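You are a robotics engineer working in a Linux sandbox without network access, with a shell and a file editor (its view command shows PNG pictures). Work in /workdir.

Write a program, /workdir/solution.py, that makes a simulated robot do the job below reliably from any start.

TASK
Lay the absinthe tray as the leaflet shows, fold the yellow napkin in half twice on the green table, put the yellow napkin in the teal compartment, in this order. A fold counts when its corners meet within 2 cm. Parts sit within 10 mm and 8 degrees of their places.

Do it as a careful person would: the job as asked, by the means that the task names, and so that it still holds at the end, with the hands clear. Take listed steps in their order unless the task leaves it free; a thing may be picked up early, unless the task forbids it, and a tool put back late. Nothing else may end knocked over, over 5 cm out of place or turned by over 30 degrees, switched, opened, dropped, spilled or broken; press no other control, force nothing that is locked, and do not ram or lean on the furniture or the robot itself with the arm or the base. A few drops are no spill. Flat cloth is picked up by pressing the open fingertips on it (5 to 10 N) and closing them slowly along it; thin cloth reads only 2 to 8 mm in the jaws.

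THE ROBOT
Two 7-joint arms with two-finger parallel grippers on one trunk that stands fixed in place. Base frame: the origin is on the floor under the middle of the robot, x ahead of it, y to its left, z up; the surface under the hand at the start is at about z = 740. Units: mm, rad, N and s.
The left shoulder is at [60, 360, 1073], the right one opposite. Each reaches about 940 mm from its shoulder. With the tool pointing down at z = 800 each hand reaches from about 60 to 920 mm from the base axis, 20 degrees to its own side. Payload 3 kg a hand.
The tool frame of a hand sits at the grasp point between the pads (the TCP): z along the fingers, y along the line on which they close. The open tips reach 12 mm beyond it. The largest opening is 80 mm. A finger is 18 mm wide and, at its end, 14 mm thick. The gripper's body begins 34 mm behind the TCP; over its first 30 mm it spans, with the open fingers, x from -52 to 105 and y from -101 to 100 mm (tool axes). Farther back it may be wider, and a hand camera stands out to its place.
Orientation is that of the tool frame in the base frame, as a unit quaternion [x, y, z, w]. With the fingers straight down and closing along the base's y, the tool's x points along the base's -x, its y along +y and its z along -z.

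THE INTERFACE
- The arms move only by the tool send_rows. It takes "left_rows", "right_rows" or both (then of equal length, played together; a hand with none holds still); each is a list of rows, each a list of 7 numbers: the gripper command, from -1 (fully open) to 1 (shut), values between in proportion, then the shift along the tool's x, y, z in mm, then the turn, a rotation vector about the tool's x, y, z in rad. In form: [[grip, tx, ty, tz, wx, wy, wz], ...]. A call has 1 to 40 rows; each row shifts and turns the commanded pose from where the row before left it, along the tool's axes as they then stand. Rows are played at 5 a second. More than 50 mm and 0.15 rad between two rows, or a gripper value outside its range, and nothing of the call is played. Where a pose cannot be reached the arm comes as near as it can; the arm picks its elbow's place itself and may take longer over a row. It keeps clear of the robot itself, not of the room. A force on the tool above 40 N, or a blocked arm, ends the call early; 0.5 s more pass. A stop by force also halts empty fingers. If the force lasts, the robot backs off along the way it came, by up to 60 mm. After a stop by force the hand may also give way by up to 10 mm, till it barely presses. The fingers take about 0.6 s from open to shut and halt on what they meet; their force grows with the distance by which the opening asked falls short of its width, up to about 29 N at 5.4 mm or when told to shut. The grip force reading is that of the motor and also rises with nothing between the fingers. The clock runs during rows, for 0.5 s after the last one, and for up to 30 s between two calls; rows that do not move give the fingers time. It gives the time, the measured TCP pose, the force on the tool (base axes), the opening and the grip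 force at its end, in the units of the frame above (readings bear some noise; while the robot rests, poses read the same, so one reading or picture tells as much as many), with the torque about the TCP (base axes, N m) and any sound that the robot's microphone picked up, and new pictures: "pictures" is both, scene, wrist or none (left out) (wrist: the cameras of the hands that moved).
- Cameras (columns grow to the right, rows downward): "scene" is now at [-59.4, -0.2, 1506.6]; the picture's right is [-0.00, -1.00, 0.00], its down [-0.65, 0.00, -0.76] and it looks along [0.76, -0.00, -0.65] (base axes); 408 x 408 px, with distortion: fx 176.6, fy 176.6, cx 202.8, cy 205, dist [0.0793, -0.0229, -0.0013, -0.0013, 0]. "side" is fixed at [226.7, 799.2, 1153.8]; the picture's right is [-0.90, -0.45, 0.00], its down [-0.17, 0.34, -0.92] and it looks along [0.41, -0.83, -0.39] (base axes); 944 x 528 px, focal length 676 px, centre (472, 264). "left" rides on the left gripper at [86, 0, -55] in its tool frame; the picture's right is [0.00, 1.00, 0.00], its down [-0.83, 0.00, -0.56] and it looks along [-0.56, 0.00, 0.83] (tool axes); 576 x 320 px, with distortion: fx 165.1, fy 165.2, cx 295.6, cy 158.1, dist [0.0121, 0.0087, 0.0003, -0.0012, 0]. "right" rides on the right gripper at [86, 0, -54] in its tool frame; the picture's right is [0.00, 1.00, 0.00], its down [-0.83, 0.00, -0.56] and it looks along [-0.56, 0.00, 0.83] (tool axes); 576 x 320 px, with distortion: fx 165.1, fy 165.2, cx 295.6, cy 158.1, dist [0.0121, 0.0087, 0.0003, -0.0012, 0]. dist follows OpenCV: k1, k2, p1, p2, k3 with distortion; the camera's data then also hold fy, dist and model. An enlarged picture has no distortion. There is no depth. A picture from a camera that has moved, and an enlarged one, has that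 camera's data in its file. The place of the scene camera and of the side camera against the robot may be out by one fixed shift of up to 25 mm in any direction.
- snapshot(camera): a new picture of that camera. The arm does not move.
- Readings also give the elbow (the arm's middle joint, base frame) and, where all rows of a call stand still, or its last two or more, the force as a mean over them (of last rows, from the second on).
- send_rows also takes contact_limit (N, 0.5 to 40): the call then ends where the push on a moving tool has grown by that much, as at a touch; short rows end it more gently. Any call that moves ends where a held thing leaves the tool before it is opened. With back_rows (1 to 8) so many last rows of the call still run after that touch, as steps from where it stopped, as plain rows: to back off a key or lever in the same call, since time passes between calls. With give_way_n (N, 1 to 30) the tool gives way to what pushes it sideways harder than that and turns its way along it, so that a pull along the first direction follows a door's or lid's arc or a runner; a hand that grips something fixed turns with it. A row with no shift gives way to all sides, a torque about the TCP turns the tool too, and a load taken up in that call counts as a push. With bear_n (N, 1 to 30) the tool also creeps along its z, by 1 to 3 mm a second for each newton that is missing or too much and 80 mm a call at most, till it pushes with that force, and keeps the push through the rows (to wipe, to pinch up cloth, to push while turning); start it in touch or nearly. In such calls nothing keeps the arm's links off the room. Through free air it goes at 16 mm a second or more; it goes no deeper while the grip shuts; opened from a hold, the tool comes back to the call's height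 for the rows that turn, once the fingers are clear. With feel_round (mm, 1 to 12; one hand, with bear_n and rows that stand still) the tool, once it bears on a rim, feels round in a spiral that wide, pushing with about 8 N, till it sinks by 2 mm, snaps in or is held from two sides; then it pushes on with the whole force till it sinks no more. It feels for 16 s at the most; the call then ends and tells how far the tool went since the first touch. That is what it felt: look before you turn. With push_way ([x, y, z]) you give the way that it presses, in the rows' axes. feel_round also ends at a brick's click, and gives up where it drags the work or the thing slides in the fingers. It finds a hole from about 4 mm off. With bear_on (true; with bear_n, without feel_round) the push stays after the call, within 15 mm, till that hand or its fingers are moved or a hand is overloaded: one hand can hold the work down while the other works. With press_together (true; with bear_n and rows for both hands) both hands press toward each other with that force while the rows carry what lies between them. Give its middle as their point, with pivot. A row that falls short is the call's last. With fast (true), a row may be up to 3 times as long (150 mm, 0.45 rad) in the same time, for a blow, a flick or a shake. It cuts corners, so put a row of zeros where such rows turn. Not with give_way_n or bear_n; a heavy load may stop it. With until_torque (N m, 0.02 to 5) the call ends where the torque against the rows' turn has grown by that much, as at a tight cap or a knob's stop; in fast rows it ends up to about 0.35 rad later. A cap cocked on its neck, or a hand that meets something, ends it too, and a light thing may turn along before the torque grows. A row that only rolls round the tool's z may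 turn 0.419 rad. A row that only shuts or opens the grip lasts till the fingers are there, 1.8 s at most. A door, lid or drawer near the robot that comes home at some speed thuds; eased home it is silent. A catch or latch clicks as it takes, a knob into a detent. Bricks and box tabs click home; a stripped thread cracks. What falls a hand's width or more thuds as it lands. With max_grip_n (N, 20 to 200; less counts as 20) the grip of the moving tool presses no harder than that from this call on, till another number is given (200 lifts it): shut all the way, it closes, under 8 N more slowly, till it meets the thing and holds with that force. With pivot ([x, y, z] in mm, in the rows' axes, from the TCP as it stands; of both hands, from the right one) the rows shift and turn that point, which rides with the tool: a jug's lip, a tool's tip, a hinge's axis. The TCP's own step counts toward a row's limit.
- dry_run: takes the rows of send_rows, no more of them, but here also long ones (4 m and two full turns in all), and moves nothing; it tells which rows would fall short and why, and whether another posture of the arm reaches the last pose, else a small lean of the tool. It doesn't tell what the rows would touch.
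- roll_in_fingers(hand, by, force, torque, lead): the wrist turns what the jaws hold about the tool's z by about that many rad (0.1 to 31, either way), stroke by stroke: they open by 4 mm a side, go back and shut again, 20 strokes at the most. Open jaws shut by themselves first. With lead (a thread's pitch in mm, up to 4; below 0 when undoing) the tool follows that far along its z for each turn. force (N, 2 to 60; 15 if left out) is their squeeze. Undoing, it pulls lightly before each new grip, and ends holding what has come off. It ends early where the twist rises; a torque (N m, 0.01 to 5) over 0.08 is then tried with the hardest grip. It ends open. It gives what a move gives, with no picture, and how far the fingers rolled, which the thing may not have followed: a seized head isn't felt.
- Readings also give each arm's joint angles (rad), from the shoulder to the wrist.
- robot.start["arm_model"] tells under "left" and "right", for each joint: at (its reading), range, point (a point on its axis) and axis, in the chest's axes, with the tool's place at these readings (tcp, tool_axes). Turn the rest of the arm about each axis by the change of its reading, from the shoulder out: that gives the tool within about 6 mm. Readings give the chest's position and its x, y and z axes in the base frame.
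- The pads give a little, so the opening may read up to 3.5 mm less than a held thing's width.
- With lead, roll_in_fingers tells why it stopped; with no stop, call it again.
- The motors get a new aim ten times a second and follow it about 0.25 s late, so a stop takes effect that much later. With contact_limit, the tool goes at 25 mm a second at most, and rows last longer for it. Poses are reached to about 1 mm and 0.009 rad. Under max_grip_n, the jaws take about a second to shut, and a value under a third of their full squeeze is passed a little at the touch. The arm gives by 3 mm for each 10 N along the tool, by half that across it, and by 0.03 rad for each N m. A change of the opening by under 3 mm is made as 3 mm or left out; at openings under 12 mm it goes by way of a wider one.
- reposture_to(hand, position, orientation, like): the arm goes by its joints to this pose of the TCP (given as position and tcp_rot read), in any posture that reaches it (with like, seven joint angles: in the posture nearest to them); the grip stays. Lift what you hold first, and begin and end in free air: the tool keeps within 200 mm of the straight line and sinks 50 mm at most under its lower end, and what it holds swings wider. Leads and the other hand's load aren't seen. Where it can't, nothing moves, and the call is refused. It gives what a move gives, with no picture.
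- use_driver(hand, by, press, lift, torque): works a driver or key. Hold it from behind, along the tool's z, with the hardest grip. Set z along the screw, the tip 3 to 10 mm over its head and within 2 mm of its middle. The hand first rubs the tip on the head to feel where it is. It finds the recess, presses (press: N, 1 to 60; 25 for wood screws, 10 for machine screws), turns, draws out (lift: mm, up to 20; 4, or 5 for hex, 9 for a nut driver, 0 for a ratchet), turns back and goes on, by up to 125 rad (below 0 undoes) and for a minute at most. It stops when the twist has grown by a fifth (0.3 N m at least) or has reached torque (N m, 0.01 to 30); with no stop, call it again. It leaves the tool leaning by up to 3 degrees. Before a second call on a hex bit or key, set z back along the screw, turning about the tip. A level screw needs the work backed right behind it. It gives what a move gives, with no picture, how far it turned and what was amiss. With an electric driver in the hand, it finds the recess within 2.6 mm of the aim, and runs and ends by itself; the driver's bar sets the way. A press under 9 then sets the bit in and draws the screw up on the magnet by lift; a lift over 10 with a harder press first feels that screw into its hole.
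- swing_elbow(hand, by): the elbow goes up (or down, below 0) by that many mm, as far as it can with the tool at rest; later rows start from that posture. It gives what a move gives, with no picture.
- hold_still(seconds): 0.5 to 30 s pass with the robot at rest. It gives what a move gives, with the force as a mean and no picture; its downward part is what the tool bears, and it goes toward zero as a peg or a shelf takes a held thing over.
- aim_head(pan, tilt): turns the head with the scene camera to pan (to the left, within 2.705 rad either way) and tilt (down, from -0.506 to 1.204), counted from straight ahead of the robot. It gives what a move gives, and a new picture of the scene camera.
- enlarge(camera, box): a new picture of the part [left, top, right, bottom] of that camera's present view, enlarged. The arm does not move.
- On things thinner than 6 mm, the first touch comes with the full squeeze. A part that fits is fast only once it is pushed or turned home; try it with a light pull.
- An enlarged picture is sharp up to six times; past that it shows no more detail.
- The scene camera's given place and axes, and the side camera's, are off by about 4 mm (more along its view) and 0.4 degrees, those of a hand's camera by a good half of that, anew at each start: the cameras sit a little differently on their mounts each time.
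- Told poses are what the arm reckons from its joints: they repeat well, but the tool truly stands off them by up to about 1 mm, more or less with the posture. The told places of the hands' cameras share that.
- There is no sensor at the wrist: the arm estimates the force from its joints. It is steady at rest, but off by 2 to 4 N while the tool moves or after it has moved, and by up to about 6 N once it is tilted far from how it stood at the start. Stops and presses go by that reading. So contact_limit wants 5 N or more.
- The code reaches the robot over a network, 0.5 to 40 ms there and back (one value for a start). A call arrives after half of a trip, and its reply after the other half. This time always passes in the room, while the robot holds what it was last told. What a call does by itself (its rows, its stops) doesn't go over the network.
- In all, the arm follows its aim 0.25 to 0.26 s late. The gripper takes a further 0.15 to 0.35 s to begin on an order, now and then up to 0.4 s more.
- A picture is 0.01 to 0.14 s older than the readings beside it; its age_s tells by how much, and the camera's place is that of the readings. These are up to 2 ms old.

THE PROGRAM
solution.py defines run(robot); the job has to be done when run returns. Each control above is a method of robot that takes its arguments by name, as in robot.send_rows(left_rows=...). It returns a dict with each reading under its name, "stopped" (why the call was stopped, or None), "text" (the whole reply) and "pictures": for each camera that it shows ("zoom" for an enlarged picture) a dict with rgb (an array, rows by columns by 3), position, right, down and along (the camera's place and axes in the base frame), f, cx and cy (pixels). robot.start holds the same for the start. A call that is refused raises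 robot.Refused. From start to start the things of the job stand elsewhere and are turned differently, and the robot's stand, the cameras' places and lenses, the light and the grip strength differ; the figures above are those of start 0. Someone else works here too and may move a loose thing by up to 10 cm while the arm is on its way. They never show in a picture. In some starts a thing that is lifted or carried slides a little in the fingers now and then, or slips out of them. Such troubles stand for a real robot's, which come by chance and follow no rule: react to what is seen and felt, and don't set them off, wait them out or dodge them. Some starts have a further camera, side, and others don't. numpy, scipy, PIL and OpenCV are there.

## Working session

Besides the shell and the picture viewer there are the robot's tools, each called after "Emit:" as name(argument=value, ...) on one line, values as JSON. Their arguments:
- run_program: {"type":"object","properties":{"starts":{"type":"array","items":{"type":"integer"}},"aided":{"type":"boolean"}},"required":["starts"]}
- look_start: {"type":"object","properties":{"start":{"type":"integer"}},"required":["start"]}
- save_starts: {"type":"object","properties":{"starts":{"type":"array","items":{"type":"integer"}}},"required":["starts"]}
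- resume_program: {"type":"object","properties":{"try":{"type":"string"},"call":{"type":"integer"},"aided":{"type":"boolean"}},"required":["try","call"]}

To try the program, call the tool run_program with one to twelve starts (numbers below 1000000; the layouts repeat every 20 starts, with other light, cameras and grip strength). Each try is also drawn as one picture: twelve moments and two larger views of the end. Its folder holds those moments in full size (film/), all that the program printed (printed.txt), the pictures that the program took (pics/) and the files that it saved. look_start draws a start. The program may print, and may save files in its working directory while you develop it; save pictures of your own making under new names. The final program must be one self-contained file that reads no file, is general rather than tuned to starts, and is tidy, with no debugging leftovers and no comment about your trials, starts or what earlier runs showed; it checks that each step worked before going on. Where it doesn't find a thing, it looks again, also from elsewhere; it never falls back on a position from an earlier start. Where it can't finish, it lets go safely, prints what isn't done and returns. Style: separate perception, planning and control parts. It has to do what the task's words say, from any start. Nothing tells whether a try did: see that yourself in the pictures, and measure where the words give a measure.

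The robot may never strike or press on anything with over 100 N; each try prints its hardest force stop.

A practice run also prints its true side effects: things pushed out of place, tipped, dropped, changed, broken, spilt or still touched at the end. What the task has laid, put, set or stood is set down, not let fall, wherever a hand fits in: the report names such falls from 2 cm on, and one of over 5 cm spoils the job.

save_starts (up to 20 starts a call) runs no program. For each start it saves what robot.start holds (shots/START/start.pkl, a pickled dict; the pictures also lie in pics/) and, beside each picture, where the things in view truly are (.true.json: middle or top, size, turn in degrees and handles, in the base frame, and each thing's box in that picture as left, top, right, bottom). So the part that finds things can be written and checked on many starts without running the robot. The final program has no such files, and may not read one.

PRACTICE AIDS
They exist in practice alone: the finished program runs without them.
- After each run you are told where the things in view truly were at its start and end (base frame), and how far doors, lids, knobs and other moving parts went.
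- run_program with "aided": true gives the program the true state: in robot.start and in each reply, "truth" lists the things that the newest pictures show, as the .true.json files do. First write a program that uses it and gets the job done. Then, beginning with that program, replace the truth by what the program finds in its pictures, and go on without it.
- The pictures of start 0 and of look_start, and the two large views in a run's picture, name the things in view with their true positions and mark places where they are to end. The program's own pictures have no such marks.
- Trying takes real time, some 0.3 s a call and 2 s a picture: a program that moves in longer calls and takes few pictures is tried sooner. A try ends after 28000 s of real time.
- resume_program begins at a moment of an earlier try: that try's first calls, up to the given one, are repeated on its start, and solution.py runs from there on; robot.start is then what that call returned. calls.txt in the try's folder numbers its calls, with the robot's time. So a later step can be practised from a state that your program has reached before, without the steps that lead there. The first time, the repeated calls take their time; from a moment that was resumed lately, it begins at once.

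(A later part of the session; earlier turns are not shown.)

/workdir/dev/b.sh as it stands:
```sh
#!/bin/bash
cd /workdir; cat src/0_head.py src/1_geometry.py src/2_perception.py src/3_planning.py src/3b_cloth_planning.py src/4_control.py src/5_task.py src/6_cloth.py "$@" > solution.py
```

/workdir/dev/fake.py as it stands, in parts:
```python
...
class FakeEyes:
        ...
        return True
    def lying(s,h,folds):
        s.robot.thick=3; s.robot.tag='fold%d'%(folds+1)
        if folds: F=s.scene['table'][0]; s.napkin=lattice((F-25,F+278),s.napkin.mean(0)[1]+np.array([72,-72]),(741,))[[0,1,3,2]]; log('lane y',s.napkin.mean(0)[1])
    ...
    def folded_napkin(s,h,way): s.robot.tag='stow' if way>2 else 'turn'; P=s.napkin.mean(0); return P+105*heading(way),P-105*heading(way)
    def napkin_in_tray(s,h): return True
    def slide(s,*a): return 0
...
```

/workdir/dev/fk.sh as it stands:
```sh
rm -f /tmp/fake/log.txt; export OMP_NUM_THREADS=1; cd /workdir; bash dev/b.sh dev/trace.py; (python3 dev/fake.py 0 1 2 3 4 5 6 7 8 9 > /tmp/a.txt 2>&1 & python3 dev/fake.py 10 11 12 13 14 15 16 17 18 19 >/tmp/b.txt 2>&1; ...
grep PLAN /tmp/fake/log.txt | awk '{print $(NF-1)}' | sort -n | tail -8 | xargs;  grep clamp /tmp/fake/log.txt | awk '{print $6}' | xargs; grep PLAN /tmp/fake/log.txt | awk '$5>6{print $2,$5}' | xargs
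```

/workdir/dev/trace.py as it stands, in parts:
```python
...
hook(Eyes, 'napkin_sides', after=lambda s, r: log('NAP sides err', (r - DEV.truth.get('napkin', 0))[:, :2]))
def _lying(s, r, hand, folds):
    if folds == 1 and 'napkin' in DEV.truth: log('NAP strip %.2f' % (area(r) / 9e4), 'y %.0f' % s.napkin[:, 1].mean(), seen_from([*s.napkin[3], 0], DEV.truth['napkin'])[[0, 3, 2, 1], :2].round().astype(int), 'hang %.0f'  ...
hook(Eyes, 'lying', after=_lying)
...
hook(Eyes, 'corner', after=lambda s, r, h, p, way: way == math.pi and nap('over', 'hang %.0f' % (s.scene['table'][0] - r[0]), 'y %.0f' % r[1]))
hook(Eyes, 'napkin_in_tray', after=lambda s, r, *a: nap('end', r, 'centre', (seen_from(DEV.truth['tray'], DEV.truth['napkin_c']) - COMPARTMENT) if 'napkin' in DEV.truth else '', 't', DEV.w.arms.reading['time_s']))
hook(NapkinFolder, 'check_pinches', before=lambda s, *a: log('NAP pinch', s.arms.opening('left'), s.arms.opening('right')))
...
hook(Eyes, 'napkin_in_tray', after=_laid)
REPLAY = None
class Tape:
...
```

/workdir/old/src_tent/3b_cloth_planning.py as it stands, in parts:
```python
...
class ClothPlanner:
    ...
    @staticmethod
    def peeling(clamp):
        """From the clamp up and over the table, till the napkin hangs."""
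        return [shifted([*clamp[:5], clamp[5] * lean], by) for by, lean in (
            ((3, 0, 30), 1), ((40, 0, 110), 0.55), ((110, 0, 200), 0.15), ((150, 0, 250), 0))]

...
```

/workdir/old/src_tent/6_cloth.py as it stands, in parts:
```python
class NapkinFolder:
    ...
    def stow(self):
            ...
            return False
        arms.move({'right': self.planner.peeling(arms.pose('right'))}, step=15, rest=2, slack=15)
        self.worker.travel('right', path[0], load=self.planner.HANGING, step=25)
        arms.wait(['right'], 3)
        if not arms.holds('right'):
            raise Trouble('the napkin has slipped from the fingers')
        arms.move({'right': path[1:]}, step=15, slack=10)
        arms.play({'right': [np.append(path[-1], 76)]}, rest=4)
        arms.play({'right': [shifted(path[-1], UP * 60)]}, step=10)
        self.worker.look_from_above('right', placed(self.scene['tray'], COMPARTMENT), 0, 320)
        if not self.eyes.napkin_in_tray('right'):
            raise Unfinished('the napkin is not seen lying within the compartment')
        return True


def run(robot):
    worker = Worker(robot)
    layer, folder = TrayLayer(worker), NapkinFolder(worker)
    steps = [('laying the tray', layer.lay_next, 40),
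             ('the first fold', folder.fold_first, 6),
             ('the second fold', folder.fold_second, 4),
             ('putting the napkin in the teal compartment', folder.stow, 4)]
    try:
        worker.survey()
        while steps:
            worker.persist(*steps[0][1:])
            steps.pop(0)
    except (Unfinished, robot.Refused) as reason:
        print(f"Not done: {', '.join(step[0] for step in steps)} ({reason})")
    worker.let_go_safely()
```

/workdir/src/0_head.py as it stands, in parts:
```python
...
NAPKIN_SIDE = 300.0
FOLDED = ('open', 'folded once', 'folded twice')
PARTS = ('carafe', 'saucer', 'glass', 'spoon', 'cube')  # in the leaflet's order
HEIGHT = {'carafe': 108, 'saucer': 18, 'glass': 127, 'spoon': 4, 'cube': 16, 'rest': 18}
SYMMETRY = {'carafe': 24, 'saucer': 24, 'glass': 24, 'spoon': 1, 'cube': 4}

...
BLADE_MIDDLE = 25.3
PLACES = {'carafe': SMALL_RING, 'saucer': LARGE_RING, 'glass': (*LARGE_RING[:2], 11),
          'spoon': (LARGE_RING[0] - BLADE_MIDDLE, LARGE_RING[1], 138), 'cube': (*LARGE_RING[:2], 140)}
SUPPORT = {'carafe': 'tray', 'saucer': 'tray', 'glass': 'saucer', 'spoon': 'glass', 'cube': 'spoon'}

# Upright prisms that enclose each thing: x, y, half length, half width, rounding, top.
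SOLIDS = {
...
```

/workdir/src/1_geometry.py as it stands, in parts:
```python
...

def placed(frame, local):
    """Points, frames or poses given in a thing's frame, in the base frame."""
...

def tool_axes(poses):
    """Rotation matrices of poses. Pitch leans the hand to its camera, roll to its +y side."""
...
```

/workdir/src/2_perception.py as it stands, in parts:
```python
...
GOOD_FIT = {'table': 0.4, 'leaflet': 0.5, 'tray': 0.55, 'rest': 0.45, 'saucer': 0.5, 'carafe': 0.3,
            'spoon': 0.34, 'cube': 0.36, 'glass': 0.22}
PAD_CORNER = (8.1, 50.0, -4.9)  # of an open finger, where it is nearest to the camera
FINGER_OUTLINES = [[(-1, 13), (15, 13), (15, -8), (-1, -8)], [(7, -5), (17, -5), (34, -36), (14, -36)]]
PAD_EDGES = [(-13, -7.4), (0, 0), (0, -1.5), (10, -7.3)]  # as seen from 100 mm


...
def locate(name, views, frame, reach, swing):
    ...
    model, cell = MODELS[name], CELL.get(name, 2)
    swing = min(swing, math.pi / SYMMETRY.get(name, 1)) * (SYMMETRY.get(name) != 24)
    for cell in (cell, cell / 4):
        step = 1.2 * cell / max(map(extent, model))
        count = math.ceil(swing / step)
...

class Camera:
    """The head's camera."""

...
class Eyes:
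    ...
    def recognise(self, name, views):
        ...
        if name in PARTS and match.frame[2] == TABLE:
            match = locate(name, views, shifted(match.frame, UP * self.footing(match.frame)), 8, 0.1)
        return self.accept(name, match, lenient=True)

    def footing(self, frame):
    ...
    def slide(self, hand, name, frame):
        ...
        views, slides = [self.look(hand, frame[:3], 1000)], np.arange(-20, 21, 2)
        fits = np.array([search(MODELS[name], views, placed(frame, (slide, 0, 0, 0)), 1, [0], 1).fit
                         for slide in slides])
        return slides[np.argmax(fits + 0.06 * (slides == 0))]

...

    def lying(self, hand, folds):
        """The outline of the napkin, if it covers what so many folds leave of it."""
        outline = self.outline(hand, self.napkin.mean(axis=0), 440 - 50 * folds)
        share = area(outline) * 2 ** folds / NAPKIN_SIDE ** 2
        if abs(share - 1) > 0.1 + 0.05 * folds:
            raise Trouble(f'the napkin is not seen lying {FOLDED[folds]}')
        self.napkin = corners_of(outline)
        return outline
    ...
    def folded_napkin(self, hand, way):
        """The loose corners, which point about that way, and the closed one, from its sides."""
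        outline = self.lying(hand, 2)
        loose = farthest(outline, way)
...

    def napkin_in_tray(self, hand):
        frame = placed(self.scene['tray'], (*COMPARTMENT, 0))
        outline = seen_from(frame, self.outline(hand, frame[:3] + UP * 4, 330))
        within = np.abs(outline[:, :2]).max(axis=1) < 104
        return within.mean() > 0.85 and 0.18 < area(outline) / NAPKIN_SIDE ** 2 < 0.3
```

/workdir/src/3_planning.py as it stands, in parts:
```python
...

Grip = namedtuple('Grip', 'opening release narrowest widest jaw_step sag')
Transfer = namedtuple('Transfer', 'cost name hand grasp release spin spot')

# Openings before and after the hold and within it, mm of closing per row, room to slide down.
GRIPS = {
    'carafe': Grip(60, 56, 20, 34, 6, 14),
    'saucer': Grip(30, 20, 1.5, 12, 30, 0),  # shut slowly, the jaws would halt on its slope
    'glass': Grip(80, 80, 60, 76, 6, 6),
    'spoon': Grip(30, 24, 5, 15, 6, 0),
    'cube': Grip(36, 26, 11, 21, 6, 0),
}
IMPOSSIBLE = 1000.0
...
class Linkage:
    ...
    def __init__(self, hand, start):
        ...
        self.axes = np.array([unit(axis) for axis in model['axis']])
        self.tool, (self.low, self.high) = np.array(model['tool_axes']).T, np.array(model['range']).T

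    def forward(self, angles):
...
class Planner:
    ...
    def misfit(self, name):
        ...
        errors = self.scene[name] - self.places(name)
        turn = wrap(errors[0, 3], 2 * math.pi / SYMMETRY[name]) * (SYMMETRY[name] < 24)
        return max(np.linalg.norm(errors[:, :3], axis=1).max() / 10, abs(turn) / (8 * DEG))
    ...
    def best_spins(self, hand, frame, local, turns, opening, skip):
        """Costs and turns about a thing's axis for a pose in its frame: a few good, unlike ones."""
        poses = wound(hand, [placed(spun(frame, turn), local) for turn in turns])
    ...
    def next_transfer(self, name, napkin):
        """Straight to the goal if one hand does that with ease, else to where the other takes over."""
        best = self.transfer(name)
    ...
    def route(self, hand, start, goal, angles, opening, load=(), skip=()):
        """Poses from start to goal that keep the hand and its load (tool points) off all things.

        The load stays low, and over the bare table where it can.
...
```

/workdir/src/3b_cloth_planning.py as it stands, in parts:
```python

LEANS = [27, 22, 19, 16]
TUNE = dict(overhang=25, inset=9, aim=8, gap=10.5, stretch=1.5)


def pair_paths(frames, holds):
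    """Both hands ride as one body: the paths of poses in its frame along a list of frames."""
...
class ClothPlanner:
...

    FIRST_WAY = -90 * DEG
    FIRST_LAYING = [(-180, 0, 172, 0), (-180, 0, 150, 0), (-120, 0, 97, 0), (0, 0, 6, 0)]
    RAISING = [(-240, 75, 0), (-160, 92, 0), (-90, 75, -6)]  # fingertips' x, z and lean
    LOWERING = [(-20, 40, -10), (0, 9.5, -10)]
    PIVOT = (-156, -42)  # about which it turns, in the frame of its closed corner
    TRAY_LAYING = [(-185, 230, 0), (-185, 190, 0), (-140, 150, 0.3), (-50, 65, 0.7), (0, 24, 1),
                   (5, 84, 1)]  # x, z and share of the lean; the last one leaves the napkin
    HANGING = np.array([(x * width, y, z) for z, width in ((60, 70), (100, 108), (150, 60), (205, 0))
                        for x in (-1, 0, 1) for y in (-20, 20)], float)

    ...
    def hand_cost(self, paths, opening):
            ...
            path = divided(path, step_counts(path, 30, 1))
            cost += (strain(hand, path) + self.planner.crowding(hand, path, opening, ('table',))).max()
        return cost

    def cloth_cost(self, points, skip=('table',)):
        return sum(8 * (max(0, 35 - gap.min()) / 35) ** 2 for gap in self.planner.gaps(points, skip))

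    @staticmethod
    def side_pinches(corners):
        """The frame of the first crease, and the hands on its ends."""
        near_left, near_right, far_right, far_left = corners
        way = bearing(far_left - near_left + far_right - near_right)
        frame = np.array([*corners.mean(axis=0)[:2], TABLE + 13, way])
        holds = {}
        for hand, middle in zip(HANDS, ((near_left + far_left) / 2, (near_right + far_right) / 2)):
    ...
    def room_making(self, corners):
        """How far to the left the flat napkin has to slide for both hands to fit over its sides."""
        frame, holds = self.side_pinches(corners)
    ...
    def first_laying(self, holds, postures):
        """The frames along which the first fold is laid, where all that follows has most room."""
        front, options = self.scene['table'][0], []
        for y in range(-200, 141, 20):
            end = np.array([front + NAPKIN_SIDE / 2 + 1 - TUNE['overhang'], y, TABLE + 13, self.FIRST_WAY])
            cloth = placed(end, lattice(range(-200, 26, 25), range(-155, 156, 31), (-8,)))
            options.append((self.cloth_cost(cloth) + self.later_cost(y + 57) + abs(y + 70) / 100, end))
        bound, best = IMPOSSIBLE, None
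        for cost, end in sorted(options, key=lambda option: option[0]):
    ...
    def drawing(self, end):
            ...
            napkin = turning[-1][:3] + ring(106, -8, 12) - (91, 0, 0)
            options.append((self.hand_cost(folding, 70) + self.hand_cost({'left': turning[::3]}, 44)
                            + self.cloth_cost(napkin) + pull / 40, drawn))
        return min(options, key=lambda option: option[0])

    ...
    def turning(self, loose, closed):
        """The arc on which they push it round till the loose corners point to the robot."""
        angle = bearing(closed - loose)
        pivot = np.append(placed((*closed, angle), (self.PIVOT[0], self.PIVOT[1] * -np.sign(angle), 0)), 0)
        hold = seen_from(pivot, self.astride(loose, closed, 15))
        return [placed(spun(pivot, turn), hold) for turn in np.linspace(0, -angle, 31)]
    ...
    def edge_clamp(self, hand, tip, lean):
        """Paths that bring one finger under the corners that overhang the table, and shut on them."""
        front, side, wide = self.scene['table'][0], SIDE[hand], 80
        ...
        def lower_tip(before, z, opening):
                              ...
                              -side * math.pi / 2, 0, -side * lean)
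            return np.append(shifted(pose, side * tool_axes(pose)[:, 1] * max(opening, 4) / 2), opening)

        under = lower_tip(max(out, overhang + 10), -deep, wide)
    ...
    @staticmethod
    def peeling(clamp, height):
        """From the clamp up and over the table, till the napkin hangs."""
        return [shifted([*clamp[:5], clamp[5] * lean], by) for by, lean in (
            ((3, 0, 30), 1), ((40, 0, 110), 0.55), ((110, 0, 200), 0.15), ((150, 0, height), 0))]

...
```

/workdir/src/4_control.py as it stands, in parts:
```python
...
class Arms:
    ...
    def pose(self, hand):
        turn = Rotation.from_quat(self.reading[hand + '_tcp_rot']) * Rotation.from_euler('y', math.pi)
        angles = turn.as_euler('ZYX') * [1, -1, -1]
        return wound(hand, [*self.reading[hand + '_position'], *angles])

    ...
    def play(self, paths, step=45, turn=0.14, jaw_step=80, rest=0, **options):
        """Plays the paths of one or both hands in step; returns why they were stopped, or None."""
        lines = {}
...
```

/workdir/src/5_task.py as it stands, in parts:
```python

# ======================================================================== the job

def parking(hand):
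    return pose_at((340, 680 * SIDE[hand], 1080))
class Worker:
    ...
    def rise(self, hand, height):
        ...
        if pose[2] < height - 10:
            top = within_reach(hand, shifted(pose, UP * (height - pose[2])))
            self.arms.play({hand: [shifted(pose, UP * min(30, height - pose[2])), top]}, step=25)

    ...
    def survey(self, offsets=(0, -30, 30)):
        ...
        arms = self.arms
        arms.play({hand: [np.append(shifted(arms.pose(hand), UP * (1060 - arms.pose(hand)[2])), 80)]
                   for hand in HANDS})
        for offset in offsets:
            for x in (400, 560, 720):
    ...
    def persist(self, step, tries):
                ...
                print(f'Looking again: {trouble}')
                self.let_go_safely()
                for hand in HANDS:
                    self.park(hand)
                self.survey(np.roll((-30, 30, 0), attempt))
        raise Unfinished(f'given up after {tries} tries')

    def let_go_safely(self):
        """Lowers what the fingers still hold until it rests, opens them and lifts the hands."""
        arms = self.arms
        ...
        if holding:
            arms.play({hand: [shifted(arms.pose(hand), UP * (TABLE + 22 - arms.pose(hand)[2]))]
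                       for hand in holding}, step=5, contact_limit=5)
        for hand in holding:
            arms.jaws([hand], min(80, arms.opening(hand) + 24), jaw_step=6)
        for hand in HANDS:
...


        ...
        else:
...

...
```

```bash
cd /workdir; cat > /tmp/e1.py <<'E'
import sys; sys.path.insert(0,'dev')
from ed import sub
# ---- head
sub('0_head.py',"""FOLDED = ('open', 'folded once', 'folded twice')
""","""NAPKIN_SIZES = {'open': (307, 314), 'folded once': (154, 312), 'folded twice': (156, 160)}
""")
sub('0_head.py',"""PLACES = {'carafe': SMALL_RING, 'saucer': LARGE_RING, 'glass': (*LARGE_RING[:2], 11),
          'spoon': (LARGE_RING[0] - BLADE_MIDDLE, LARGE_RING[1], 138), 'cube': (*LARGE_RING[:2], 140)}
SUPPORT = {'carafe': 'tray', 'saucer': 'tray', 'glass': 'saucer', 'spoon': 'glass', 'cube': 'spoon'}
""","""PLACES = {'carafe': SMALL_RING, 'saucer': LARGE_RING, 'glass': (*LARGE_RING[:2], 11),
          'spoon': (LARGE_RING[0] - BLADE_MIDDLE, LARGE_RING[1], 138),
          'cube': (*LARGE_RING[:2], 140)}
SUPPORT = {'carafe': 'tray', 'saucer': 'tray', 'glass': 'saucer', 'spoon': 'glass', 'cube': 'spoon'}
""")
# ---- perception
sub('1_geometry.py','''def tool_axes(poses):''','''def on_glass(frame):
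    return frame[2] > TABLE + HEIGHT['glass']


def tool_axes(poses):''')
sub('2_perception.py',"'spoon': 0.34","'spoon': 0.28")
sub('2_perception.py',"""FINGER_OUTLINES = [[(-1, 13), (15, 13), (15, -8), (-1, -8)], [(7, -5), (17, -5), (34, -36), (14, -36)]]
""","""FINGER_OUTLINES = [[(-1, 13), (15, 13), (15, -8), (-1, -8)],
                   [(7, -5), (17, -5), (34, -36), (14, -36)]]
""")
sub('2_perception.py',"""    swing = min(swing, math.pi / SYMMETRY.get(name, 1)) * (SYMMETRY.get(name) != 24)
    for cell in (cell, cell / 4):
""","""    swing = min(swing, math.pi / SYMMETRY.get(name, 1)) * (SYMMETRY.get(name) != ROUND)
    cells = (cell, cell / 4)
    if name == 'cube' and on_glass(frame):  # against bright steel only the edges of its top tell
        model, cells, reach = model[1:2], cells[1:], min(reach, 9)
    for cell in cells:
""")
sub('0_head.py',"""SYMMETRY = {'carafe': 24, 'saucer': 24, 'glass': 24, 'spoon': 1, 'cube': 4}""","""ROUND = 24  # so many turns stand for all those of a round part
SYMMETRY = {'carafe': ROUND, 'saucer': ROUND, 'glass': ROUND, 'spoon': 1, 'cube': 4}""")
sub('3_planning.py',"(SYMMETRY[name] < 24)","(SYMMETRY[name] != ROUND)")
sub('2_perception.py',"""            match = locate(name, views, shifted(match.frame, UP * self.footing(match.frame)), 8, 0.1)
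        return self.accept(name, match, lenient=True)
""","""            standing = shifted(match.frame, UP * self.footing(match.frame))
            match = locate(name, views, standing, 8, 0.1)
        if known is not None and on_glass(known):  # hard to make out from afar: a near look decides
            self.accept(name, match, lenient=False)
            return True
        return self.accept(name, match, lenient=True)
""")
sub('2_perception.py',"""        fits = np.array([search(MODELS[name], views, placed(frame, (slide, 0, 0, 0)), 1, [0], 1).fit
                         for slide in slides])
""","""        fits = [search(MODELS[name], views, placed(frame, (slide, 0, 0, 0)), 1, [0], 1).fit
                for slide in slides]
""")
sub('2_perception.py','''    def lying(self, hand, folds):
        """The outline of the napkin, if it covers what so many folds leave of it."""
        outline = self.outline(hand, self.napkin.mean(axis=0), 440 - 50 * folds)
        share = area(outline) * 2 ** folds / NAPKIN_SIDE ** 2
        if abs(share - 1) > 0.1 + 0.05 * folds:
            raise Trouble(f'the napkin is not seen lying {FOLDED[folds]}')
''','''    def lying(self, hand, state):
        """The outline of the napkin, if it is the rectangle that it should be in that state."""
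        size = np.array(NAPKIN_SIZES[state])
        outline = self.outline(hand, self.napkin.mean(axis=0), 235 + size.sum() / 3)
        sides = np.sort(cv2.minAreaRect(outline[:, :2].astype('f4'))[1])
        if np.abs(sides / size - 1).max() > 0.1 or area(outline) < 0.8 * sides.prod():
            raise Trouble(f'the napkin is not seen lying {state}')
''')
sub('2_perception.py',"self.lying(hand, 2)","self.lying(hand, 'folded twice')")
sub('6_cloth.py',"self.eyes.lying('left', 0)","self.eyes.lying('left', 'open')")
sub('6_cloth.py',"eyes.lying('left', 1)","eyes.lying('left', 'folded once')")
sub('2_perception.py','''    def napkin_in_tray(self, hand):
        frame = placed(self.scene['tray'], (*COMPARTMENT, 0))
        outline = seen_from(frame, self.outline(hand, frame[:3] + UP * 4, 330))
        within = np.abs(outline[:, :2]).max(axis=1) < 104
        return within.mean() > 0.85 and 0.18 < area(outline) / NAPKIN_SIDE ** 2 < 0.3''','''    def napkin_in_tray(self, hand):
        """The outline of the napkin, if it lies folded within the compartment."""
        frame = placed(self.scene['tray'], (*COMPARTMENT, 0))
        outline = self.outline(hand, frame[:3] + UP * 4, 330)
        within = np.abs(seen_from(frame, outline)[:, :2]).max(axis=1) < 104
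        if within.mean() < 0.85 or not 0.18 < area(outline) / NAPKIN_SIDE ** 2 < 0.3:
            raise Trouble('the napkin is not seen lying within the compartment')
        return outline
''')
# ---- planning
sub('3_planning.py',"""Grip = namedtuple('Grip', 'opening release narrowest widest jaw_step sag')""","""Grip = namedtuple('Grip', 'opening release narrowest widest jaw_step sag lift pace')""")
sub('3_planning.py',"""# Openings before and after the hold and within it, mm of closing per row, room to slide down.
GRIPS = {
    'carafe': Grip(60, 56, 20, 34, 6, 14),
    'saucer': Grip(30, 20, 1.5, 12, 30, 0),  # shut slowly, the jaws would halt on its slope
    'glass': Grip(80, 80, 60, 76, 6, 6),
    'spoon': Grip(30, 24, 5, 15, 6, 0),
    'cube': Grip(36, 26, 11, 21, 6, 0),
}""","""# Openings before and after the hold and within it, closing per row, room to slide down in the
# fingers, height to which the part is lifted, and its way per row when it is carried.
GRIPS = {
    'carafe': Grip(60, 56, 20, 34, 6, 14, 32, 24),
    'saucer': Grip(30, 20, 1.5, 12, 30, 0, 70, 30),  # shut slowly, the jaws would halt on its slope
    'glass': Grip(80, 80, 60, 76, 6, 6, 22, 18),
    'spoon': Grip(30, 24, 5, 15, 6, 0, 32, 30),
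    'cube': Grip(36, 26, 11, 21, 6, 0, 32, 30),
}""")
sub('3_planning.py',"""        self.tool, (self.low, self.high) = np.array(model['tool_axes']).T, np.array(model['range']).T
""","""        self.tool = np.array(model['tool_axes']).T
        self.low, self.high = np.array(model['range']).T
""")
sub('3_planning.py','''"""Costs and turns about a thing's axis for a pose in its frame: a few good, unlike ones."""''','''"""Costs and turns about a thing's axis for a pose in its frame: a few good ones."""''')
sub('3_planning.py','''"""Straight to the goal if one hand does that with ease, else to where the other takes over."""''','''"""Straight to the goal if one hand can do that with ease, else by way of a free spot."""''')
sub('3_planning.py','''        """Poses from start to goal that keep the hand and its load (tool points) off all things.
''','''        """Poses from start to goal that keep the hand and its load, in tool points, off all things.
''')
# ---- cloth planning
sub('3b_cloth_planning.py',"""LEANS = [27, 22, 19, 16]
TUNE = dict(overhang=25, inset=9, aim=8, gap=10.5, stretch=1.5)


""","""
""")
sub('3b_cloth_planning.py',"""    FIRST_WAY = -90 * DEG
""","""    FIRST_WAY = -90 * DEG
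    STRIP_OVERHANG, CORNER_OVERHANG = 25, 35
    CLAMP_LEANS = np.array([27, 22, 19, 16]) * DEG
""")
sub('3b_cloth_planning.py',"""            end = np.array([front + NAPKIN_SIDE / 2 + 1 - TUNE['overhang'], y, TABLE + 13, self.FIRST_WAY])
            cloth = placed(end, lattice(range(-200, 26, 25), range(-155, 156, 31), (-8,)))
            options.append((self.cloth_cost(cloth) + self.later_cost(y + 57) + abs(y + 70) / 100, end))
""","""            end = np.array([x, y, TABLE + 13, self.FIRST_WAY])
            cloth = placed(end, lattice(range(-200, 26, 25), range(-155, 156, 31), (-8,)))
            cost = self.cloth_cost(cloth) + self.later_cost(y + 57) + abs(y + 70) / 100
            options.append((cost, end))
""")
sub('3b_cloth_planning.py',"""        front, options = self.scene['table'][0], []
        for y in""","""        x, options = self.scene['table'][0] + NAPKIN_SIDE / 2 + 1 - self.STRIP_OVERHANG, []
        for y in""")
sub('3b_cloth_planning.py',"""    HANGING = np.array([(x * width, y, z) for z, width in ((60, 70), (100, 108), (150, 60), (205, 0))
                        for x in (-1, 0, 1) for y in (-20, 20)], float)""","""    HANGING = np.array([(x * width, y, z) for x in (-1, 0, 1) for y in (-20, 20)
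                        for z, width in ((60, 70), (100, 108), (150, 60), (205, 0))], float)""")
sub('3b_cloth_planning.py',"""            cost += (strain(hand, path) + self.planner.crowding(hand, path, opening, ('table',))).max()
""","""            crowding = self.planner.crowding(hand, path, opening, ('table',))
            cost += (strain(hand, path) + crowding).max()
""")
sub('3b_cloth_planning.py',"""        return sum(8 * (max(0, 35 - gap.min()) / 35) ** 2 for gap in self.planner.gaps(points, skip))
""","""        return sum(8 * max(0, 1 - gap.min() / 35) ** 2 for gap in self.planner.gaps(points, skip))
""")
sub('3b_cloth_planning.py','''"""How far to the left the flat napkin has to slide for both hands to fit over its sides."""''','''"""How far to the left the flat napkin must slide for both hands to fit over its sides."""''')
sub('3b_cloth_planning.py',"""            options.append((self.hand_cost(folding, 70) + self.hand_cost({'left': turning[::3]}, 44)
                            + self.cloth_cost(napkin) + pull / 40, drawn))
""","""            cost = self.hand_cost(folding, 70) + self.hand_cost({'left': turning[::3]}, 44)
            options.append((cost + self.cloth_cost(napkin) + pull / 40, drawn))
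""")
sub('3b_cloth_planning.py',"""        angle = bearing(closed - loose)
        pivot = np.append(placed((*closed, angle), (self.PIVOT[0], self.PIVOT[1] * -np.sign(angle), 0)), 0)
""","""        angle, (x, y) = bearing(closed - loose), self.PIVOT
        pivot = np.append(placed((*closed, angle), (x, y * np.sign(angle), 0)), 0)
""")
sub('3b_cloth_planning.py',"PIVOT = (-156, -42)","PIVOT = (-156, 42)")
sub('3b_cloth_planning.py','''"""Paths that bring one finger under the corners that overhang the table, and shut on them."""''','''"""Paths that bring a finger under the corners that overhang the table, and shut on them."""''')
sub('3b_cloth_planning.py',"""            return np.append(shifted(pose, side * tool_axes(pose)[:, 1] * max(opening, 4) / 2), opening)
""","""            across = side * tool_axes(pose)[:, 1]
            return np.append(shifted(pose, across * max(opening, 4) / 2), opening)
""")
sub('3b_cloth_planning.py','''    @staticmethod
    def astride(loose, closed, depth):''','''    def patting(self, hand, loose, way):
        """The pose with the shut fingertips just over the loose corners, or None without room."""
        local = pose_at(UP * 20)
        for inset in (20, 30):
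            frame = placed(np.append(loose, way), (-inset, 0, 0, 0))
            for _, spin in self.planner.best_spins(hand, frame, local, spins(12), 4, ()):
                return wound(hand, placed(spun(frame, spin), local))
        return None

    @staticmethod
    def astride(loose, closed, depth):''')
# ---- control
sub('4_control.py',"""        turn = Rotation.from_quat(self.reading[hand + '_tcp_rot']) * Rotation.from_euler('y', math.pi)
        angles = turn.as_euler('ZYX') * [1, -1, -1]
""","""        turn = Rotation.from_quat(self.reading[hand + '_tcp_rot'])
        angles = (turn * Rotation.from_euler('y', math.pi)).as_euler('ZYX') * [1, -1, -1]
""")
sub('4_control.py','''"""Plays the paths of one or both hands in step; returns why they were stopped, or None."""''','''"""Plays the paths of one or both hands in step; returns why they were stopped, if so."""''')
# ---- task
sub('5_task.py',"""

# ======================================================================== the job""","""
# ======================================================================== the job""")
sub('5_task.py',"""        arms.play({hand: [np.append(shifted(arms.pose(hand), UP * (1060 - arms.pose(hand)[2])), 80)]
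                   for hand in HANDS})
""","""        arms.play({hand: [np.append(at_height(arms.pose(hand), 1060), 80)] for hand in HANDS})
""")
sub('1_geometry.py','''def placed(frame, local):''','''def at_height(pose, z):
    return shifted(pose, UP * (z - pose[2]))


def placed(frame, local):''')
sub('5_task.py',"within_reach(hand, shifted(pose, UP * (height - pose[2])))","within_reach(hand, at_height(pose, height))")
sub('5_task.py',"[shifted(pose, UP * min(30, height - pose[2])), top]","[at_height(pose, min(pose[2] + 30, height)), top]")
sub('5_task.py',"""            arms.play({hand: [shifted(arms.pose(hand), UP * (TABLE + 22 - arms.pose(hand)[2]))]
                       for hand in holding}, step=5, contact_limit=5)
""","""            arms.play({hand: [at_height(arms.pose(hand), TABLE + 22)] for hand in holding},
                      step=5, contact_limit=5)
""")
sub('5_task.py',"""        planned = self.scene[name]
        on_glass = planned[2] > TABLE + 100  # whose rim misleads a look from afar
""","""        planned = self.scene[name]
""")
sub('5_task.py',"""                if on_glass:
                    continue""","""                if on_glass(planned):  # whose rim misleads a look from afar
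                    continue""")
sub('5_task.py',"8 if on_glass else 35","8 if on_glass(planned) else 35")
sub('5_task.py',"""            lift = UP * (70 if name == 'saucer' else 32)
            self.arms.move({hand: [shifted(self.arms.pose(hand), lift)]}, step=10)
""","""            self.arms.move({hand: [shifted(self.arms.pose(hand), UP * GRIPS[name].lift)]}, step=10)
""")
sub('5_task.py',"""skip=(move.name,), step=30,
                           load=load_points(move.name, move.release))""","""skip=(move.name,),
                           load=load_points(move.name, move.release), step=GRIPS[move.name].pace)""")
sub('5_task.py',"""            hand = 'right'
            self.worker.look_from_above(hand, self.scene[name][:3] + UP * HEIGHT[name], 0, 190)
""","""            hand = 'right'
            self.look_down_on(name, hand, 0)
""")
sub('5_task.py',"""            if views:
                top = expected[:3] + UP * HEIGHT[name]
                self.worker.look_from_above(hand, top, yaw + turn * DEG, 190)
""","""            if views:
                self.look_down_on(name, hand, yaw + turn * DEG)
""")
sub('5_task.py','''    def inspect(self, name, hand):''','''    def look_down_on(self, name, hand, yaw):
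        self.worker.look_from_above(hand, self.scene[name][:3] + UP * HEIGHT[name], yaw, 190)

    def inspect(self, name, hand):''')
sub('5_task.py','''            raise Trouble(f'the {name} is not where it was put')
        return False
''','''            raise Trouble(f'the {name} is not where it was put')
        return False

    def check_stack(self):
        """Makes sure that the parts still stand as they were laid, which the topmost one tells."""
        name = PARTS[-1]
        self.look_down_on(name, 'right', 0)
        if not self.inspect(name, 'right') and self.planner.misfit(name) > 1:
            raise Unfinished(f'the {name} has left its place')
        return True

''')
# ---- cloth
sub('6_cloth.py',"""    def let_go(self, opening):
        self.arms.jaws(HANDS, opening, jaw_step=15, rest=0 if opening < 40 else 2)
""","""    def let_go(self, opening, rest=0):
        self.arms.jaws(HANDS, opening, jaw_step=15, rest=rest)
""")
sub('6_cloth.py',"self.let_go(72)","self.let_go(72, rest=2)")
sub('6_cloth.py','''    def check_pinches(self, least):
        """Lets the cloth down again unless each hand has enough of it."""
        if any(self.arms.opening(hand) < thickness for hand, thickness in least.items()):
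            self.arms.nudge({hand: UP * (TABLE + 18 - self.arms.pose(hand)[2]) for hand in HANDS},
                            step=10)
            self.let_go(30)
            return False
        return True
''','''    def check_pinches(self):
        """Lets the cloth down again unless both hands have hold of it."""
        arms = self.arms
        if all(map(arms.holds, HANDS)):
            return True
        arms.play({hand: [at_height(arms.pose(hand), TABLE + 18)] for hand in HANDS}, step=10)
        self.let_go(30)
        return False
''')
sub('6_cloth.py',"self.check_pinches({'left': 0.5, 'right': 0.5})","self.check_pinches()")
sub('6_cloth.py',"""        for lean in np.array(LEANS) * DEG:
""","""        for lean in self.planner.CLAMP_LEANS:
""")
sub('6_cloth.py',"""        approach, closing = ({hand: clamp[part] for hand, clamp in clamps.items()} for part in (0, 1))
        arms.move(approach, step=25)
        arms.play(closing, step=4, jaw_step=6)
        arms.play({hand: path[-1:] for hand, path in closing.items()}, step=4, jaw_step=6, rest=4)
""","""        approach, closing = ({hand: clamps[hand][part] for hand in tips} for part in (0, 1))
        arms.move(approach, step=25)
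        if arms.play(closing, step=4, jaw_step=6):
            arms.play({hand: approach[hand][::-1] for hand in tips}, step=10, jaw_step=10)
            return False
        arms.play({hand: closing[hand][-1:] for hand in tips}, step=4, jaw_step=6, rest=4)
""")
sub('6_cloth.py','''    """Folds the napkin twice and takes it to the tray."""
''','''    """Folds the napkin twice and takes it to the tray."""

    # For the second fold: how far from the strip's sides the hands hold it, how far they draw it
    # taut, and where the left one lets its corner go, counted from the far corner.
    INSET, STRETCH, LANDING = 9, 1.5, (8, 10.5)
''')
sub('6_cloth.py',"""            tips[hand] = eyes.corner(hand, corner, side * 135 * DEG) - (0, side * TUNE['inset'], 0)""","""            tips[hand] = eyes.corner(hand, corner, side * 135 * DEG) - (0, side * self.INSET, 0)""")
sub('6_cloth.py',"""        spacing = distance(*tips.values()) + 2 * TUNE['stretch']
        near_left, near_right, far_right, far_left = eyes.napkin
        end = np.array([*far_left[:2], TABLE, bearing(far_left + far_right - near_left - near_right)])
        inset = -seen_from(end, tips['left'])[1] - TUNE['stretch']
""","""        spacing = distance(*tips.values()) + 2 * self.STRETCH
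        end = np.array([*eyes.napkin[3, :2], TABLE, lengthwise(eyes.napkin)])
        inset = -seen_from(end, tips['left'])[1] - self.STRETCH
""")
sub('6_cloth.py',"""        arms.move(planner.folding(end, inset, spacing, planner.RAISING), step=14, rest=1, slack=10)
        end = placed(eyes.strip_end(end), (TUNE['aim'] - flap, 0, 0, 0))
        arms.move(planner.folding(end, TUNE['gap'], spacing, planner.LOWERING), step=10, rest=1, slack=10)
""","""        arms.move(planner.folding(end, inset, spacing, planner.RAISING), step=14, rest=1, slack=10)
        beyond, inset = self.LANDING
        end = placed(eyes.strip_end(end), (beyond - flap, 0, 0, 0))
        arms.move(planner.folding(end, inset, spacing, planner.LOWERING), step=10, rest=1, slack=10)
""")
sub('3b_cloth_planning.py',"""        way = bearing(far_left - near_left + far_right - near_right)
        frame = np.array([*corners.mean(axis=0)[:2], TABLE + 13, way])
""","""        frame = np.array([*corners.mean(axis=0)[:2], TABLE + 13, lengthwise(corners)])
""")
sub('2_perception.py','''class Camera:
''','''def lengthwise(corners):
    """The way from the near corners to the far ones."""
    return bearing(corners[2:].sum(axis=0) - corners[:2].sum(axis=0))


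class Camera:
''')
sub('6_cloth.py',"aim = self.scene['table'][0] - 35","aim = self.scene['table'][0] - self.planner.CORNER_OVERHANG")
sub('6_cloth.py','''"""Takes all four loose corners at the table's edge; returns the path to lay them, if so."""''','''"""Takes the four loose corners at the table's edge; if so, gives the path to lay them."""''')
sub('6_cloth.py','''    def come_astride(self, loose, closed):''','''    def pat(self, hand, loose):
        """Presses the loose corners lightly, since the top one may stand up."""
        pose = self.planner.patting(hand, loose, self.loose_way)
        if pose is not None:
            self.worker.travel(hand, shifted(pose, UP * 45), 4)
            self.arms.move({hand: [pose]}, step=12)
            self.arms.wait([hand], 7, bear_n=5)
            self.arms.nudge({hand: UP * 60}, step=12)

    def smooth_on_table(self):
        self.look_at_napkin('left', 0, 300)
        loose, _ = self.eyes.folded_napkin('left', self.loose_way)
        self.pat('left', at_height(loose, TABLE))
        return True

    def come_astride(self, loose, closed):''')
sub('6_cloth.py','''        arms.play({'right': path[-1:]}, step=10)
''','''        arms.play({'right': path[-1:]}, step=10)
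        self.loose_way = bearing(path[-1] - path[0])
''')
s=open('src/6_cloth.py').read(); i=s.index("        arms.move({'right': self.planner.peeling(")
s=s[:i]+'''        arms.move({'right': self.planner.peeling(arms.pose('right'))}, step=15, rest=2, slack=15)
        self.worker.travel('right', path[0], load=self.planner.HANGING, step=25)
        arms.wait(['right'], 3)
        if not arms.holds('right'):
            raise Trouble('the napkin has slipped from the fingers')
        self.lay_in_tray(path)
        return True

    def look_in_tray(self):
        self.worker.look_from_above('right', placed(self.scene['tray'], COMPARTMENT), 0, 320)
        return self.eyes.napkin_in_tray('right')

    def smooth_in_tray(self):
        loose = farthest(self.look_in_tray(), self.loose_way)
        self.pat('right', at_height(loose, TABLE + COMPARTMENT[2]))
        self.look_in_tray()
        return True


def run(robot):
    worker = Worker(robot)
    layer, folder = TrayLayer(worker), NapkinFolder(worker)
    steps = [('laying the tray', layer.lay_next, 40),
             ('the first fold', folder.fold_first, 6),
             ('the second fold', folder.fold_second, 4),
             ('smoothing the folded napkin', folder.smooth_on_table, 3),
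             ('putting it in the teal compartment', folder.stow, 6),
             ('smoothing it there', folder.smooth_in_tray, 3),
             ('the last check of the tray', layer.check_stack, 2)]
    try:
        worker.survey()
        while steps:
            worker.persist(*steps[0][1:])
            steps.pop(0)
    except Exception as reason:  # whatever it is, the hands have to let go safely
        print(f"Not done: {', '.join(step[0] for step in steps)} ({reason})")
    worker.withdraw()
'''
open('src/6_cloth.py','w').write(s)
sub('3b_cloth_planning.py',"def peeling(clamp, height):","def peeling(clamp):")
sub('3b_cloth_planning.py',"(150, 0, height)","(150, 0, 250)")
sub('5_task.py',"""                self.let_go_safely()
                for hand in HANDS:
                    self.park(hand)
""","""                self.withdraw()
""")
sub('5_task.py','''    def let_go_safely(self):
        """Lowers what the fingers still hold until it rests, opens them and lifts the hands."""''','''    def withdraw(self):
        """Lowers what the fingers still hold until it rests, lets go and takes the hands aside."""''')
sub('5_task.py','''            self.rise(hand, 940)
''','''            self.rise(hand, 940)
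        for hand in HANDS:
            self.park(hand)
''')
E
python3 /tmp/e1.py && bash dev/b.sh && awk 'length>100{print FILENAME": "FNR": "$0}' solution.py; python3 -m pyflakes solution.py 2>&1 | head; cat dev/b.sh
```

```text
python3.13: No module named pyflakes
#!/bin/bash
cd /workdir; cat src/0_head.py src/1_geometry.py src/2_perception.py src/3_planning.py src/3b_cloth_planning.py src/4_control.py src/5_task.py src/6_cloth.py "$@" > solution.py
```

```bash
cd /workdir; python3 - <<'E'
s=open('dev/trace.py').read()
s=s.replace("def _lying(s, r, hand, folds):\n    if folds == 1 and","def _lying(s, r, hand, folds):\n    if folds == 'folded once' and")
s=s.replace("nap('end', r, 'centre'","nap('end', 'z', DEV.truth.get('napkin', np.zeros((4, 3)))[:, 2] - 746, 'centre'")
s=s.replace("REPLAY = None","hook(ClothPlanner, 'patting', after=lambda s, r, h, l, w: log('NAP pat', h, r, 'tip err', (l - DEV.truth['napkin'].mean(0))[:2] if 'napkin' in DEV.truth else ''))\nREPLAY = None")
open('dev/trace.py','w').write(s)
s=open('dev/fake.py').read()
s=s.replace("def lying(s,h,folds):\n","def lying(s,h,state):\n        folds=list(NAPKIN_SIZES).index(state)\n")
s=s.replace("def napkin_in_tray(s,h): return True","def napkin_in_tray(s,h): s.robot.tag='end'; return placed(s.scene['tray'],lattice((-78,78),(-144,12),(10,)))")
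open('dev/fake.py','w').write(s)
E
time bash dev/fk.sh; grep -c 'NAP pat' /tmp/fake/log.txt; grep 'NAP pat' /tmp/fake/log.txt | grep None; grep -A12 Traceback /tmp/fake/log.txt | head -30; grep PRINT /tmp/fake/log.txt
```

```text
0 calls 169 rows 2046 rep 31 dev 7 fold2:0.34(r4) stow:0.33(r4) j1/3/5 max [1.22 0.93 2.06] 9s
1 calls 182 rows 2180 rep 37 dev 5 spoon:0.40(l4) fold1:0.38(r4) j1/3/5 max [1.31 0.9  1.98] 12s
2 calls 142 rows 1865 rep 27 dev 7 carafe:0.39(r4) saucer:0.37(r6) fold1:0.38(r4) stow:0.38(r4) j1/3/5 max [1.84 1.5  1.98] 8s
3 calls 157 rows 2020 rep 33 dev 9 carafe:0.34(r4) saucer:0.29(r6) fold2:0.34(r4) stow:0.32(r4) j1/3/5 max [2.02 1.44 2.06] 15s
4 calls 182 rows 2236 rep 31 dev 6 glass:0.39(l7) spoon:0.25(l7) cube:0.36(r2) fold1:0.38(r4) stow:0.38(r4) j1/3/5 max [1.41 0.87 2.07] 15s
5 calls 155 rows 1919 rep 31 dev 7 fold1:0.38(r4) stow:0.39(r4) j1/3/5 max [1.37 1.02 1.97] 8s
6 calls 157 rows 2030 rep 35 dev 6 carafe:0.37(r4) j1/3/5 max [1.37 1.33 2.16] 16s
7 calls 152 rows 1875 rep 27 dev 9 carafe:0.34(r4) fold1:0.33(r4) fold2:0.35(r4) stow:0.33(r4) j1/3/5 max [1.27 1.06 2.32] 7s
   SHORT fold2 left [ 1.36  0.9  -1.03  2.03 -1.97 -0.58  1.2 ] [484.17  98.75 799.8 ]
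Looking again: the left hand fell short
   SHORT fold2 left [ 1.38  0.88 -1.06  2.03 -2.02 -0.58  1.24] [500.75 105.11 816.67]
   SHORT fold2 left [ 1.41  0.77 -1.2   2.19 -2.13 -0.58  1.36] [483.75 185.15 852.21]
   big reposture fold2 left [ 1.46  0.73 -1.26  2.17 -2.23 -0.58  1.44] [ 340.  680. 1080.]
8 calls 203 rows 2553 rep 38 dev 344 fold2:0.00(l6) j1/3/5 max [1.63 1.26 2.23] 12s
9 calls 166 rows 2067 rep 29 dev 5 fold2:0.34(r4) stow:0.33(r4) j1/3/5 max [1.33 1.09 1.99] 13s
10 calls 155 rows 1934 rep 44 dev 10 fold1:0.34(r4) fold2:0.00(r3) stow:0.36(l4) j1/3/5 max [2.26 2.86 1.85] 7s
11 calls 182 rows 2307 rep 26 dev 7 cube:0.36(r2) j1/3/5 max [1.13 0.8  2.09] 13s
12 calls 141 rows 1845 rep 39 dev 6 carafe:0.33(r4) spoon:0.36(r2) fold1:0.37(r4) fold2:0.32(r4) stow:0.23(r7) end:0.33(r7) j1/3/5 max [1.28 1.24 1.97] 9s
13 calls 172 rows 2118 rep 34 dev 9 carafe:0.33(r4) saucer:0.24(r6) fold2:0.34(r4) stow:0.33(r4) j1/3/5 max [1.88 1.43 1.99] 14s
14 calls 155 rows 1976 rep 33 dev 7 carafe:0.35(r6) saucer:0.39(r7) fold1:0.38(r4) stow:0.38(r4) j1/3/5 max [1.56 1.17 1.98] 9s
15 calls 168 rows 2082 rep 21 dev 5 cube:0.36(r2) fold2:0.30(l6) j1/3/5 max [1.29 0.85 0.99] 13s
16 calls 141 rows 1695 rep 29 dev 7 cube:0.39(l4) fold1:0.37(r4) fold2:0.32(r4) stow:0.26(r4) j1/3/5 max [1.34 1.09 1.97] 7s
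17 calls 163 rows 2001 rep 31 dev 7 carafe:0.37(r4) fold1:0.39(r4) stow:0.38(r4) j1/3/5 max [1.46 1.25 2.34] 10s
18 calls 170 rows 2075 rep 42 dev 6 spoon:0.34(r4) fold1:0.38(r4) j1/3/5 max [1.35 0.87 1.98] 12s
19 calls 163 rows 2001 rep 25 dev 7 glass:0.36(l7) fold1:0.38(r4) stow:0.38(r4) j1/3/5 max [1.25 1.   1.98] 8s
3.1 3.2 3.6 4.7 4.8 5.3 5.7 6.2
lean 27 lean 27 lean 27 lean 27 lean lean 27 27 lean lean 27 27 lean 27 lean 27 lean 27 lean 27 lean 27 lean lean 27 27 lean 27 lean 27 lean lean 27 lean 27 lean 27
saucer 6.1 cube 17.7 spoon 9.4 spoon 6.1 carafe 9.7 cube 12.1 cube 10.0 cube 7.8 cube 7.9 saucer 6.1
40
PRINT 10 calls 155 rows 1934 rep 44 dev 10 fold1:0.34(r4) fold2:0.00(r3) stow:0.36(l4) j1/3/5 max [2.3,2.9,1.9] 7s #0
PRINT 0 calls 169 rows 2046 rep 31 dev 7 fold2:0.34(r4) stow:0.33(r4) j1/3/5 max [1.2,0.9,2.1] 9s #0
PRINT 11 calls 182 rows 2307 rep 26 dev 7 cube:0.36(r2) j1/3/5 max [1.1,0.8,2.1] 13s #0
PRINT 1 calls 182 rows 2180 rep 37 dev 5 spoon:0.40(l4) fold1:0.38(r4) j1/3/5 max [1.3,0.9,2.] 12s #0
PRINT 2 calls 142 rows 1865 rep 27 dev 7 carafe:0.39(r4) saucer:0.37(r6) fold1:0.38(r4) stow:0.38(r4) j1/3/5 max [1.8,1.5,2.] 8s #0
PRINT 12 calls 141 rows 1845 rep 39 dev 6 carafe:0.33(r4) spoon:0.36(r2) fold1:0.37(r4) fold2:0.32(r4) stow:0.23(r7) end:0.33(r7) j1/3/5 max [1.3,1.2,2.] 9s #0
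PRINT 13 calls 172 rows 2118 rep 34 dev 9 carafe:0.33(r4) saucer:0.24(r6) fold2:0.34(r4) stow:0.33(r4) j1/3/5 max [1.9,1.4,2.] 14s #0
PRINT 3 calls 157 rows 2020 rep 33 dev 9 carafe:0.34(r4) saucer:0.29(r6) fold2:0.34(r4) stow:0.32(r4) j1/3/5 max [2.,1.4,2.1] 15s #0
PRINT 14 calls 155 rows 1976 rep 33 dev 7 carafe:0.35(r6) saucer:0.39(r7) fold1:0.38(r4) stow:0.38(r4) j1/3/5 max [1.6,1.2,2.] 9s #0
PRINT 4 calls 182 rows 2236 rep 31 dev 6 glass:0.39(l7) spoon:0.25(l7) cube:0.36(r2) fold1:0.38(r4) stow:0.38(r4) j1/3/5 max [1.4,0.9,2.1] 15s #0
PRINT 15 calls 168 rows 2082 rep 21 dev 5 cube:0.36(r2) fold2:0.30(l6) j1/3/5 max [1.3,0.9,1.] 13s #0
PRINT 5 calls 155 rows 1919 rep 31 dev 7 fold1:0.38(r4) stow:0.39(r4) j1/3/5 max [1.4,1.,2.] 8s #0
PRINT 16 calls 141 rows 1695 rep 29 dev 7 cube:0.39(l4) fold1:0.37(r4) fold2:0.32(r4) stow:0.26(r4) j1/3/5 max [1.3,1.1,2.] 7s #0
PRINT 6 calls 157 rows 2030 rep 35 dev 6 carafe:0.37(r4) j1/3/5 max [1.4,1.3,2.2] 16s #0
PRINT 17 calls 163 rows 2001 rep 31 dev 7 carafe:0.37(r4) fold1:0.39(r4) stow:0.38(r4) j1/3/5 max [1.5,1.2,2.3] 10s #0
PRINT 7 calls 152 rows 1875 rep 27 dev 9 carafe:0.34(r4) fold1:0.33(r4) fold2:0.35(r4) stow:0.33(r4) j1/3/5 max [1.3,1.1,2.3] 7s #0
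PRINT 18 calls 170 rows 2075 rep 42 dev 6 spoon:0.34(r4) fold1:0.38(r4) j1/3/5 max [1.3,0.9,2.] 12s #0
PRINT    SHORT fold2 left [1.4,0.9,-1.,2.,-2.,-0.6,1.2] [484.2,98.8,799.8] #0
PRINT Looking again: the left hand fell short #0
PRINT    SHORT fold2 left [1.4,0.9,-1.1,2.,-2.,-0.6,1.2] [500.7,105.1,816.7] #0
PRINT    SHORT fold2 left [1.4,0.8,-1.2,2.2,-2.1,-0.6,1.4] [483.8,185.1,852.2] #0
PRINT    SHORT fold2 left [1.5,0.7,-1.3,2.2,-2.2,-0.6,1.4] [489.8,187.9,881.7] #0
PRINT    big reposture fold2 left [1.5,0.7,-1.3,2.2,-2.2,-0.6,1.4] [340.,680.,1080.] #0
PRINT 8 calls 203 rows 2553 rep 38 dev 344 fold2:0.00(l6) j1/3/5 max [1.6,1.3,2.2] 12s #0
PRINT 19 calls 163 rows 2001 rep 25 dev 7 glass:0.36(l7) fold1:0.38(r4) stow:0.38(r4) j1/3/5 max [1.2,1.,2.] 8s #0
PRINT 9 calls 166 rows 2067 rep 29 dev 5 fold2:0.34(r4) stow:0.33(r4) j1/3/5 max [1.3,1.1,2.] 13s #0
real	1m54.416s
user	3m33.983s
sys	0m0.383s
```

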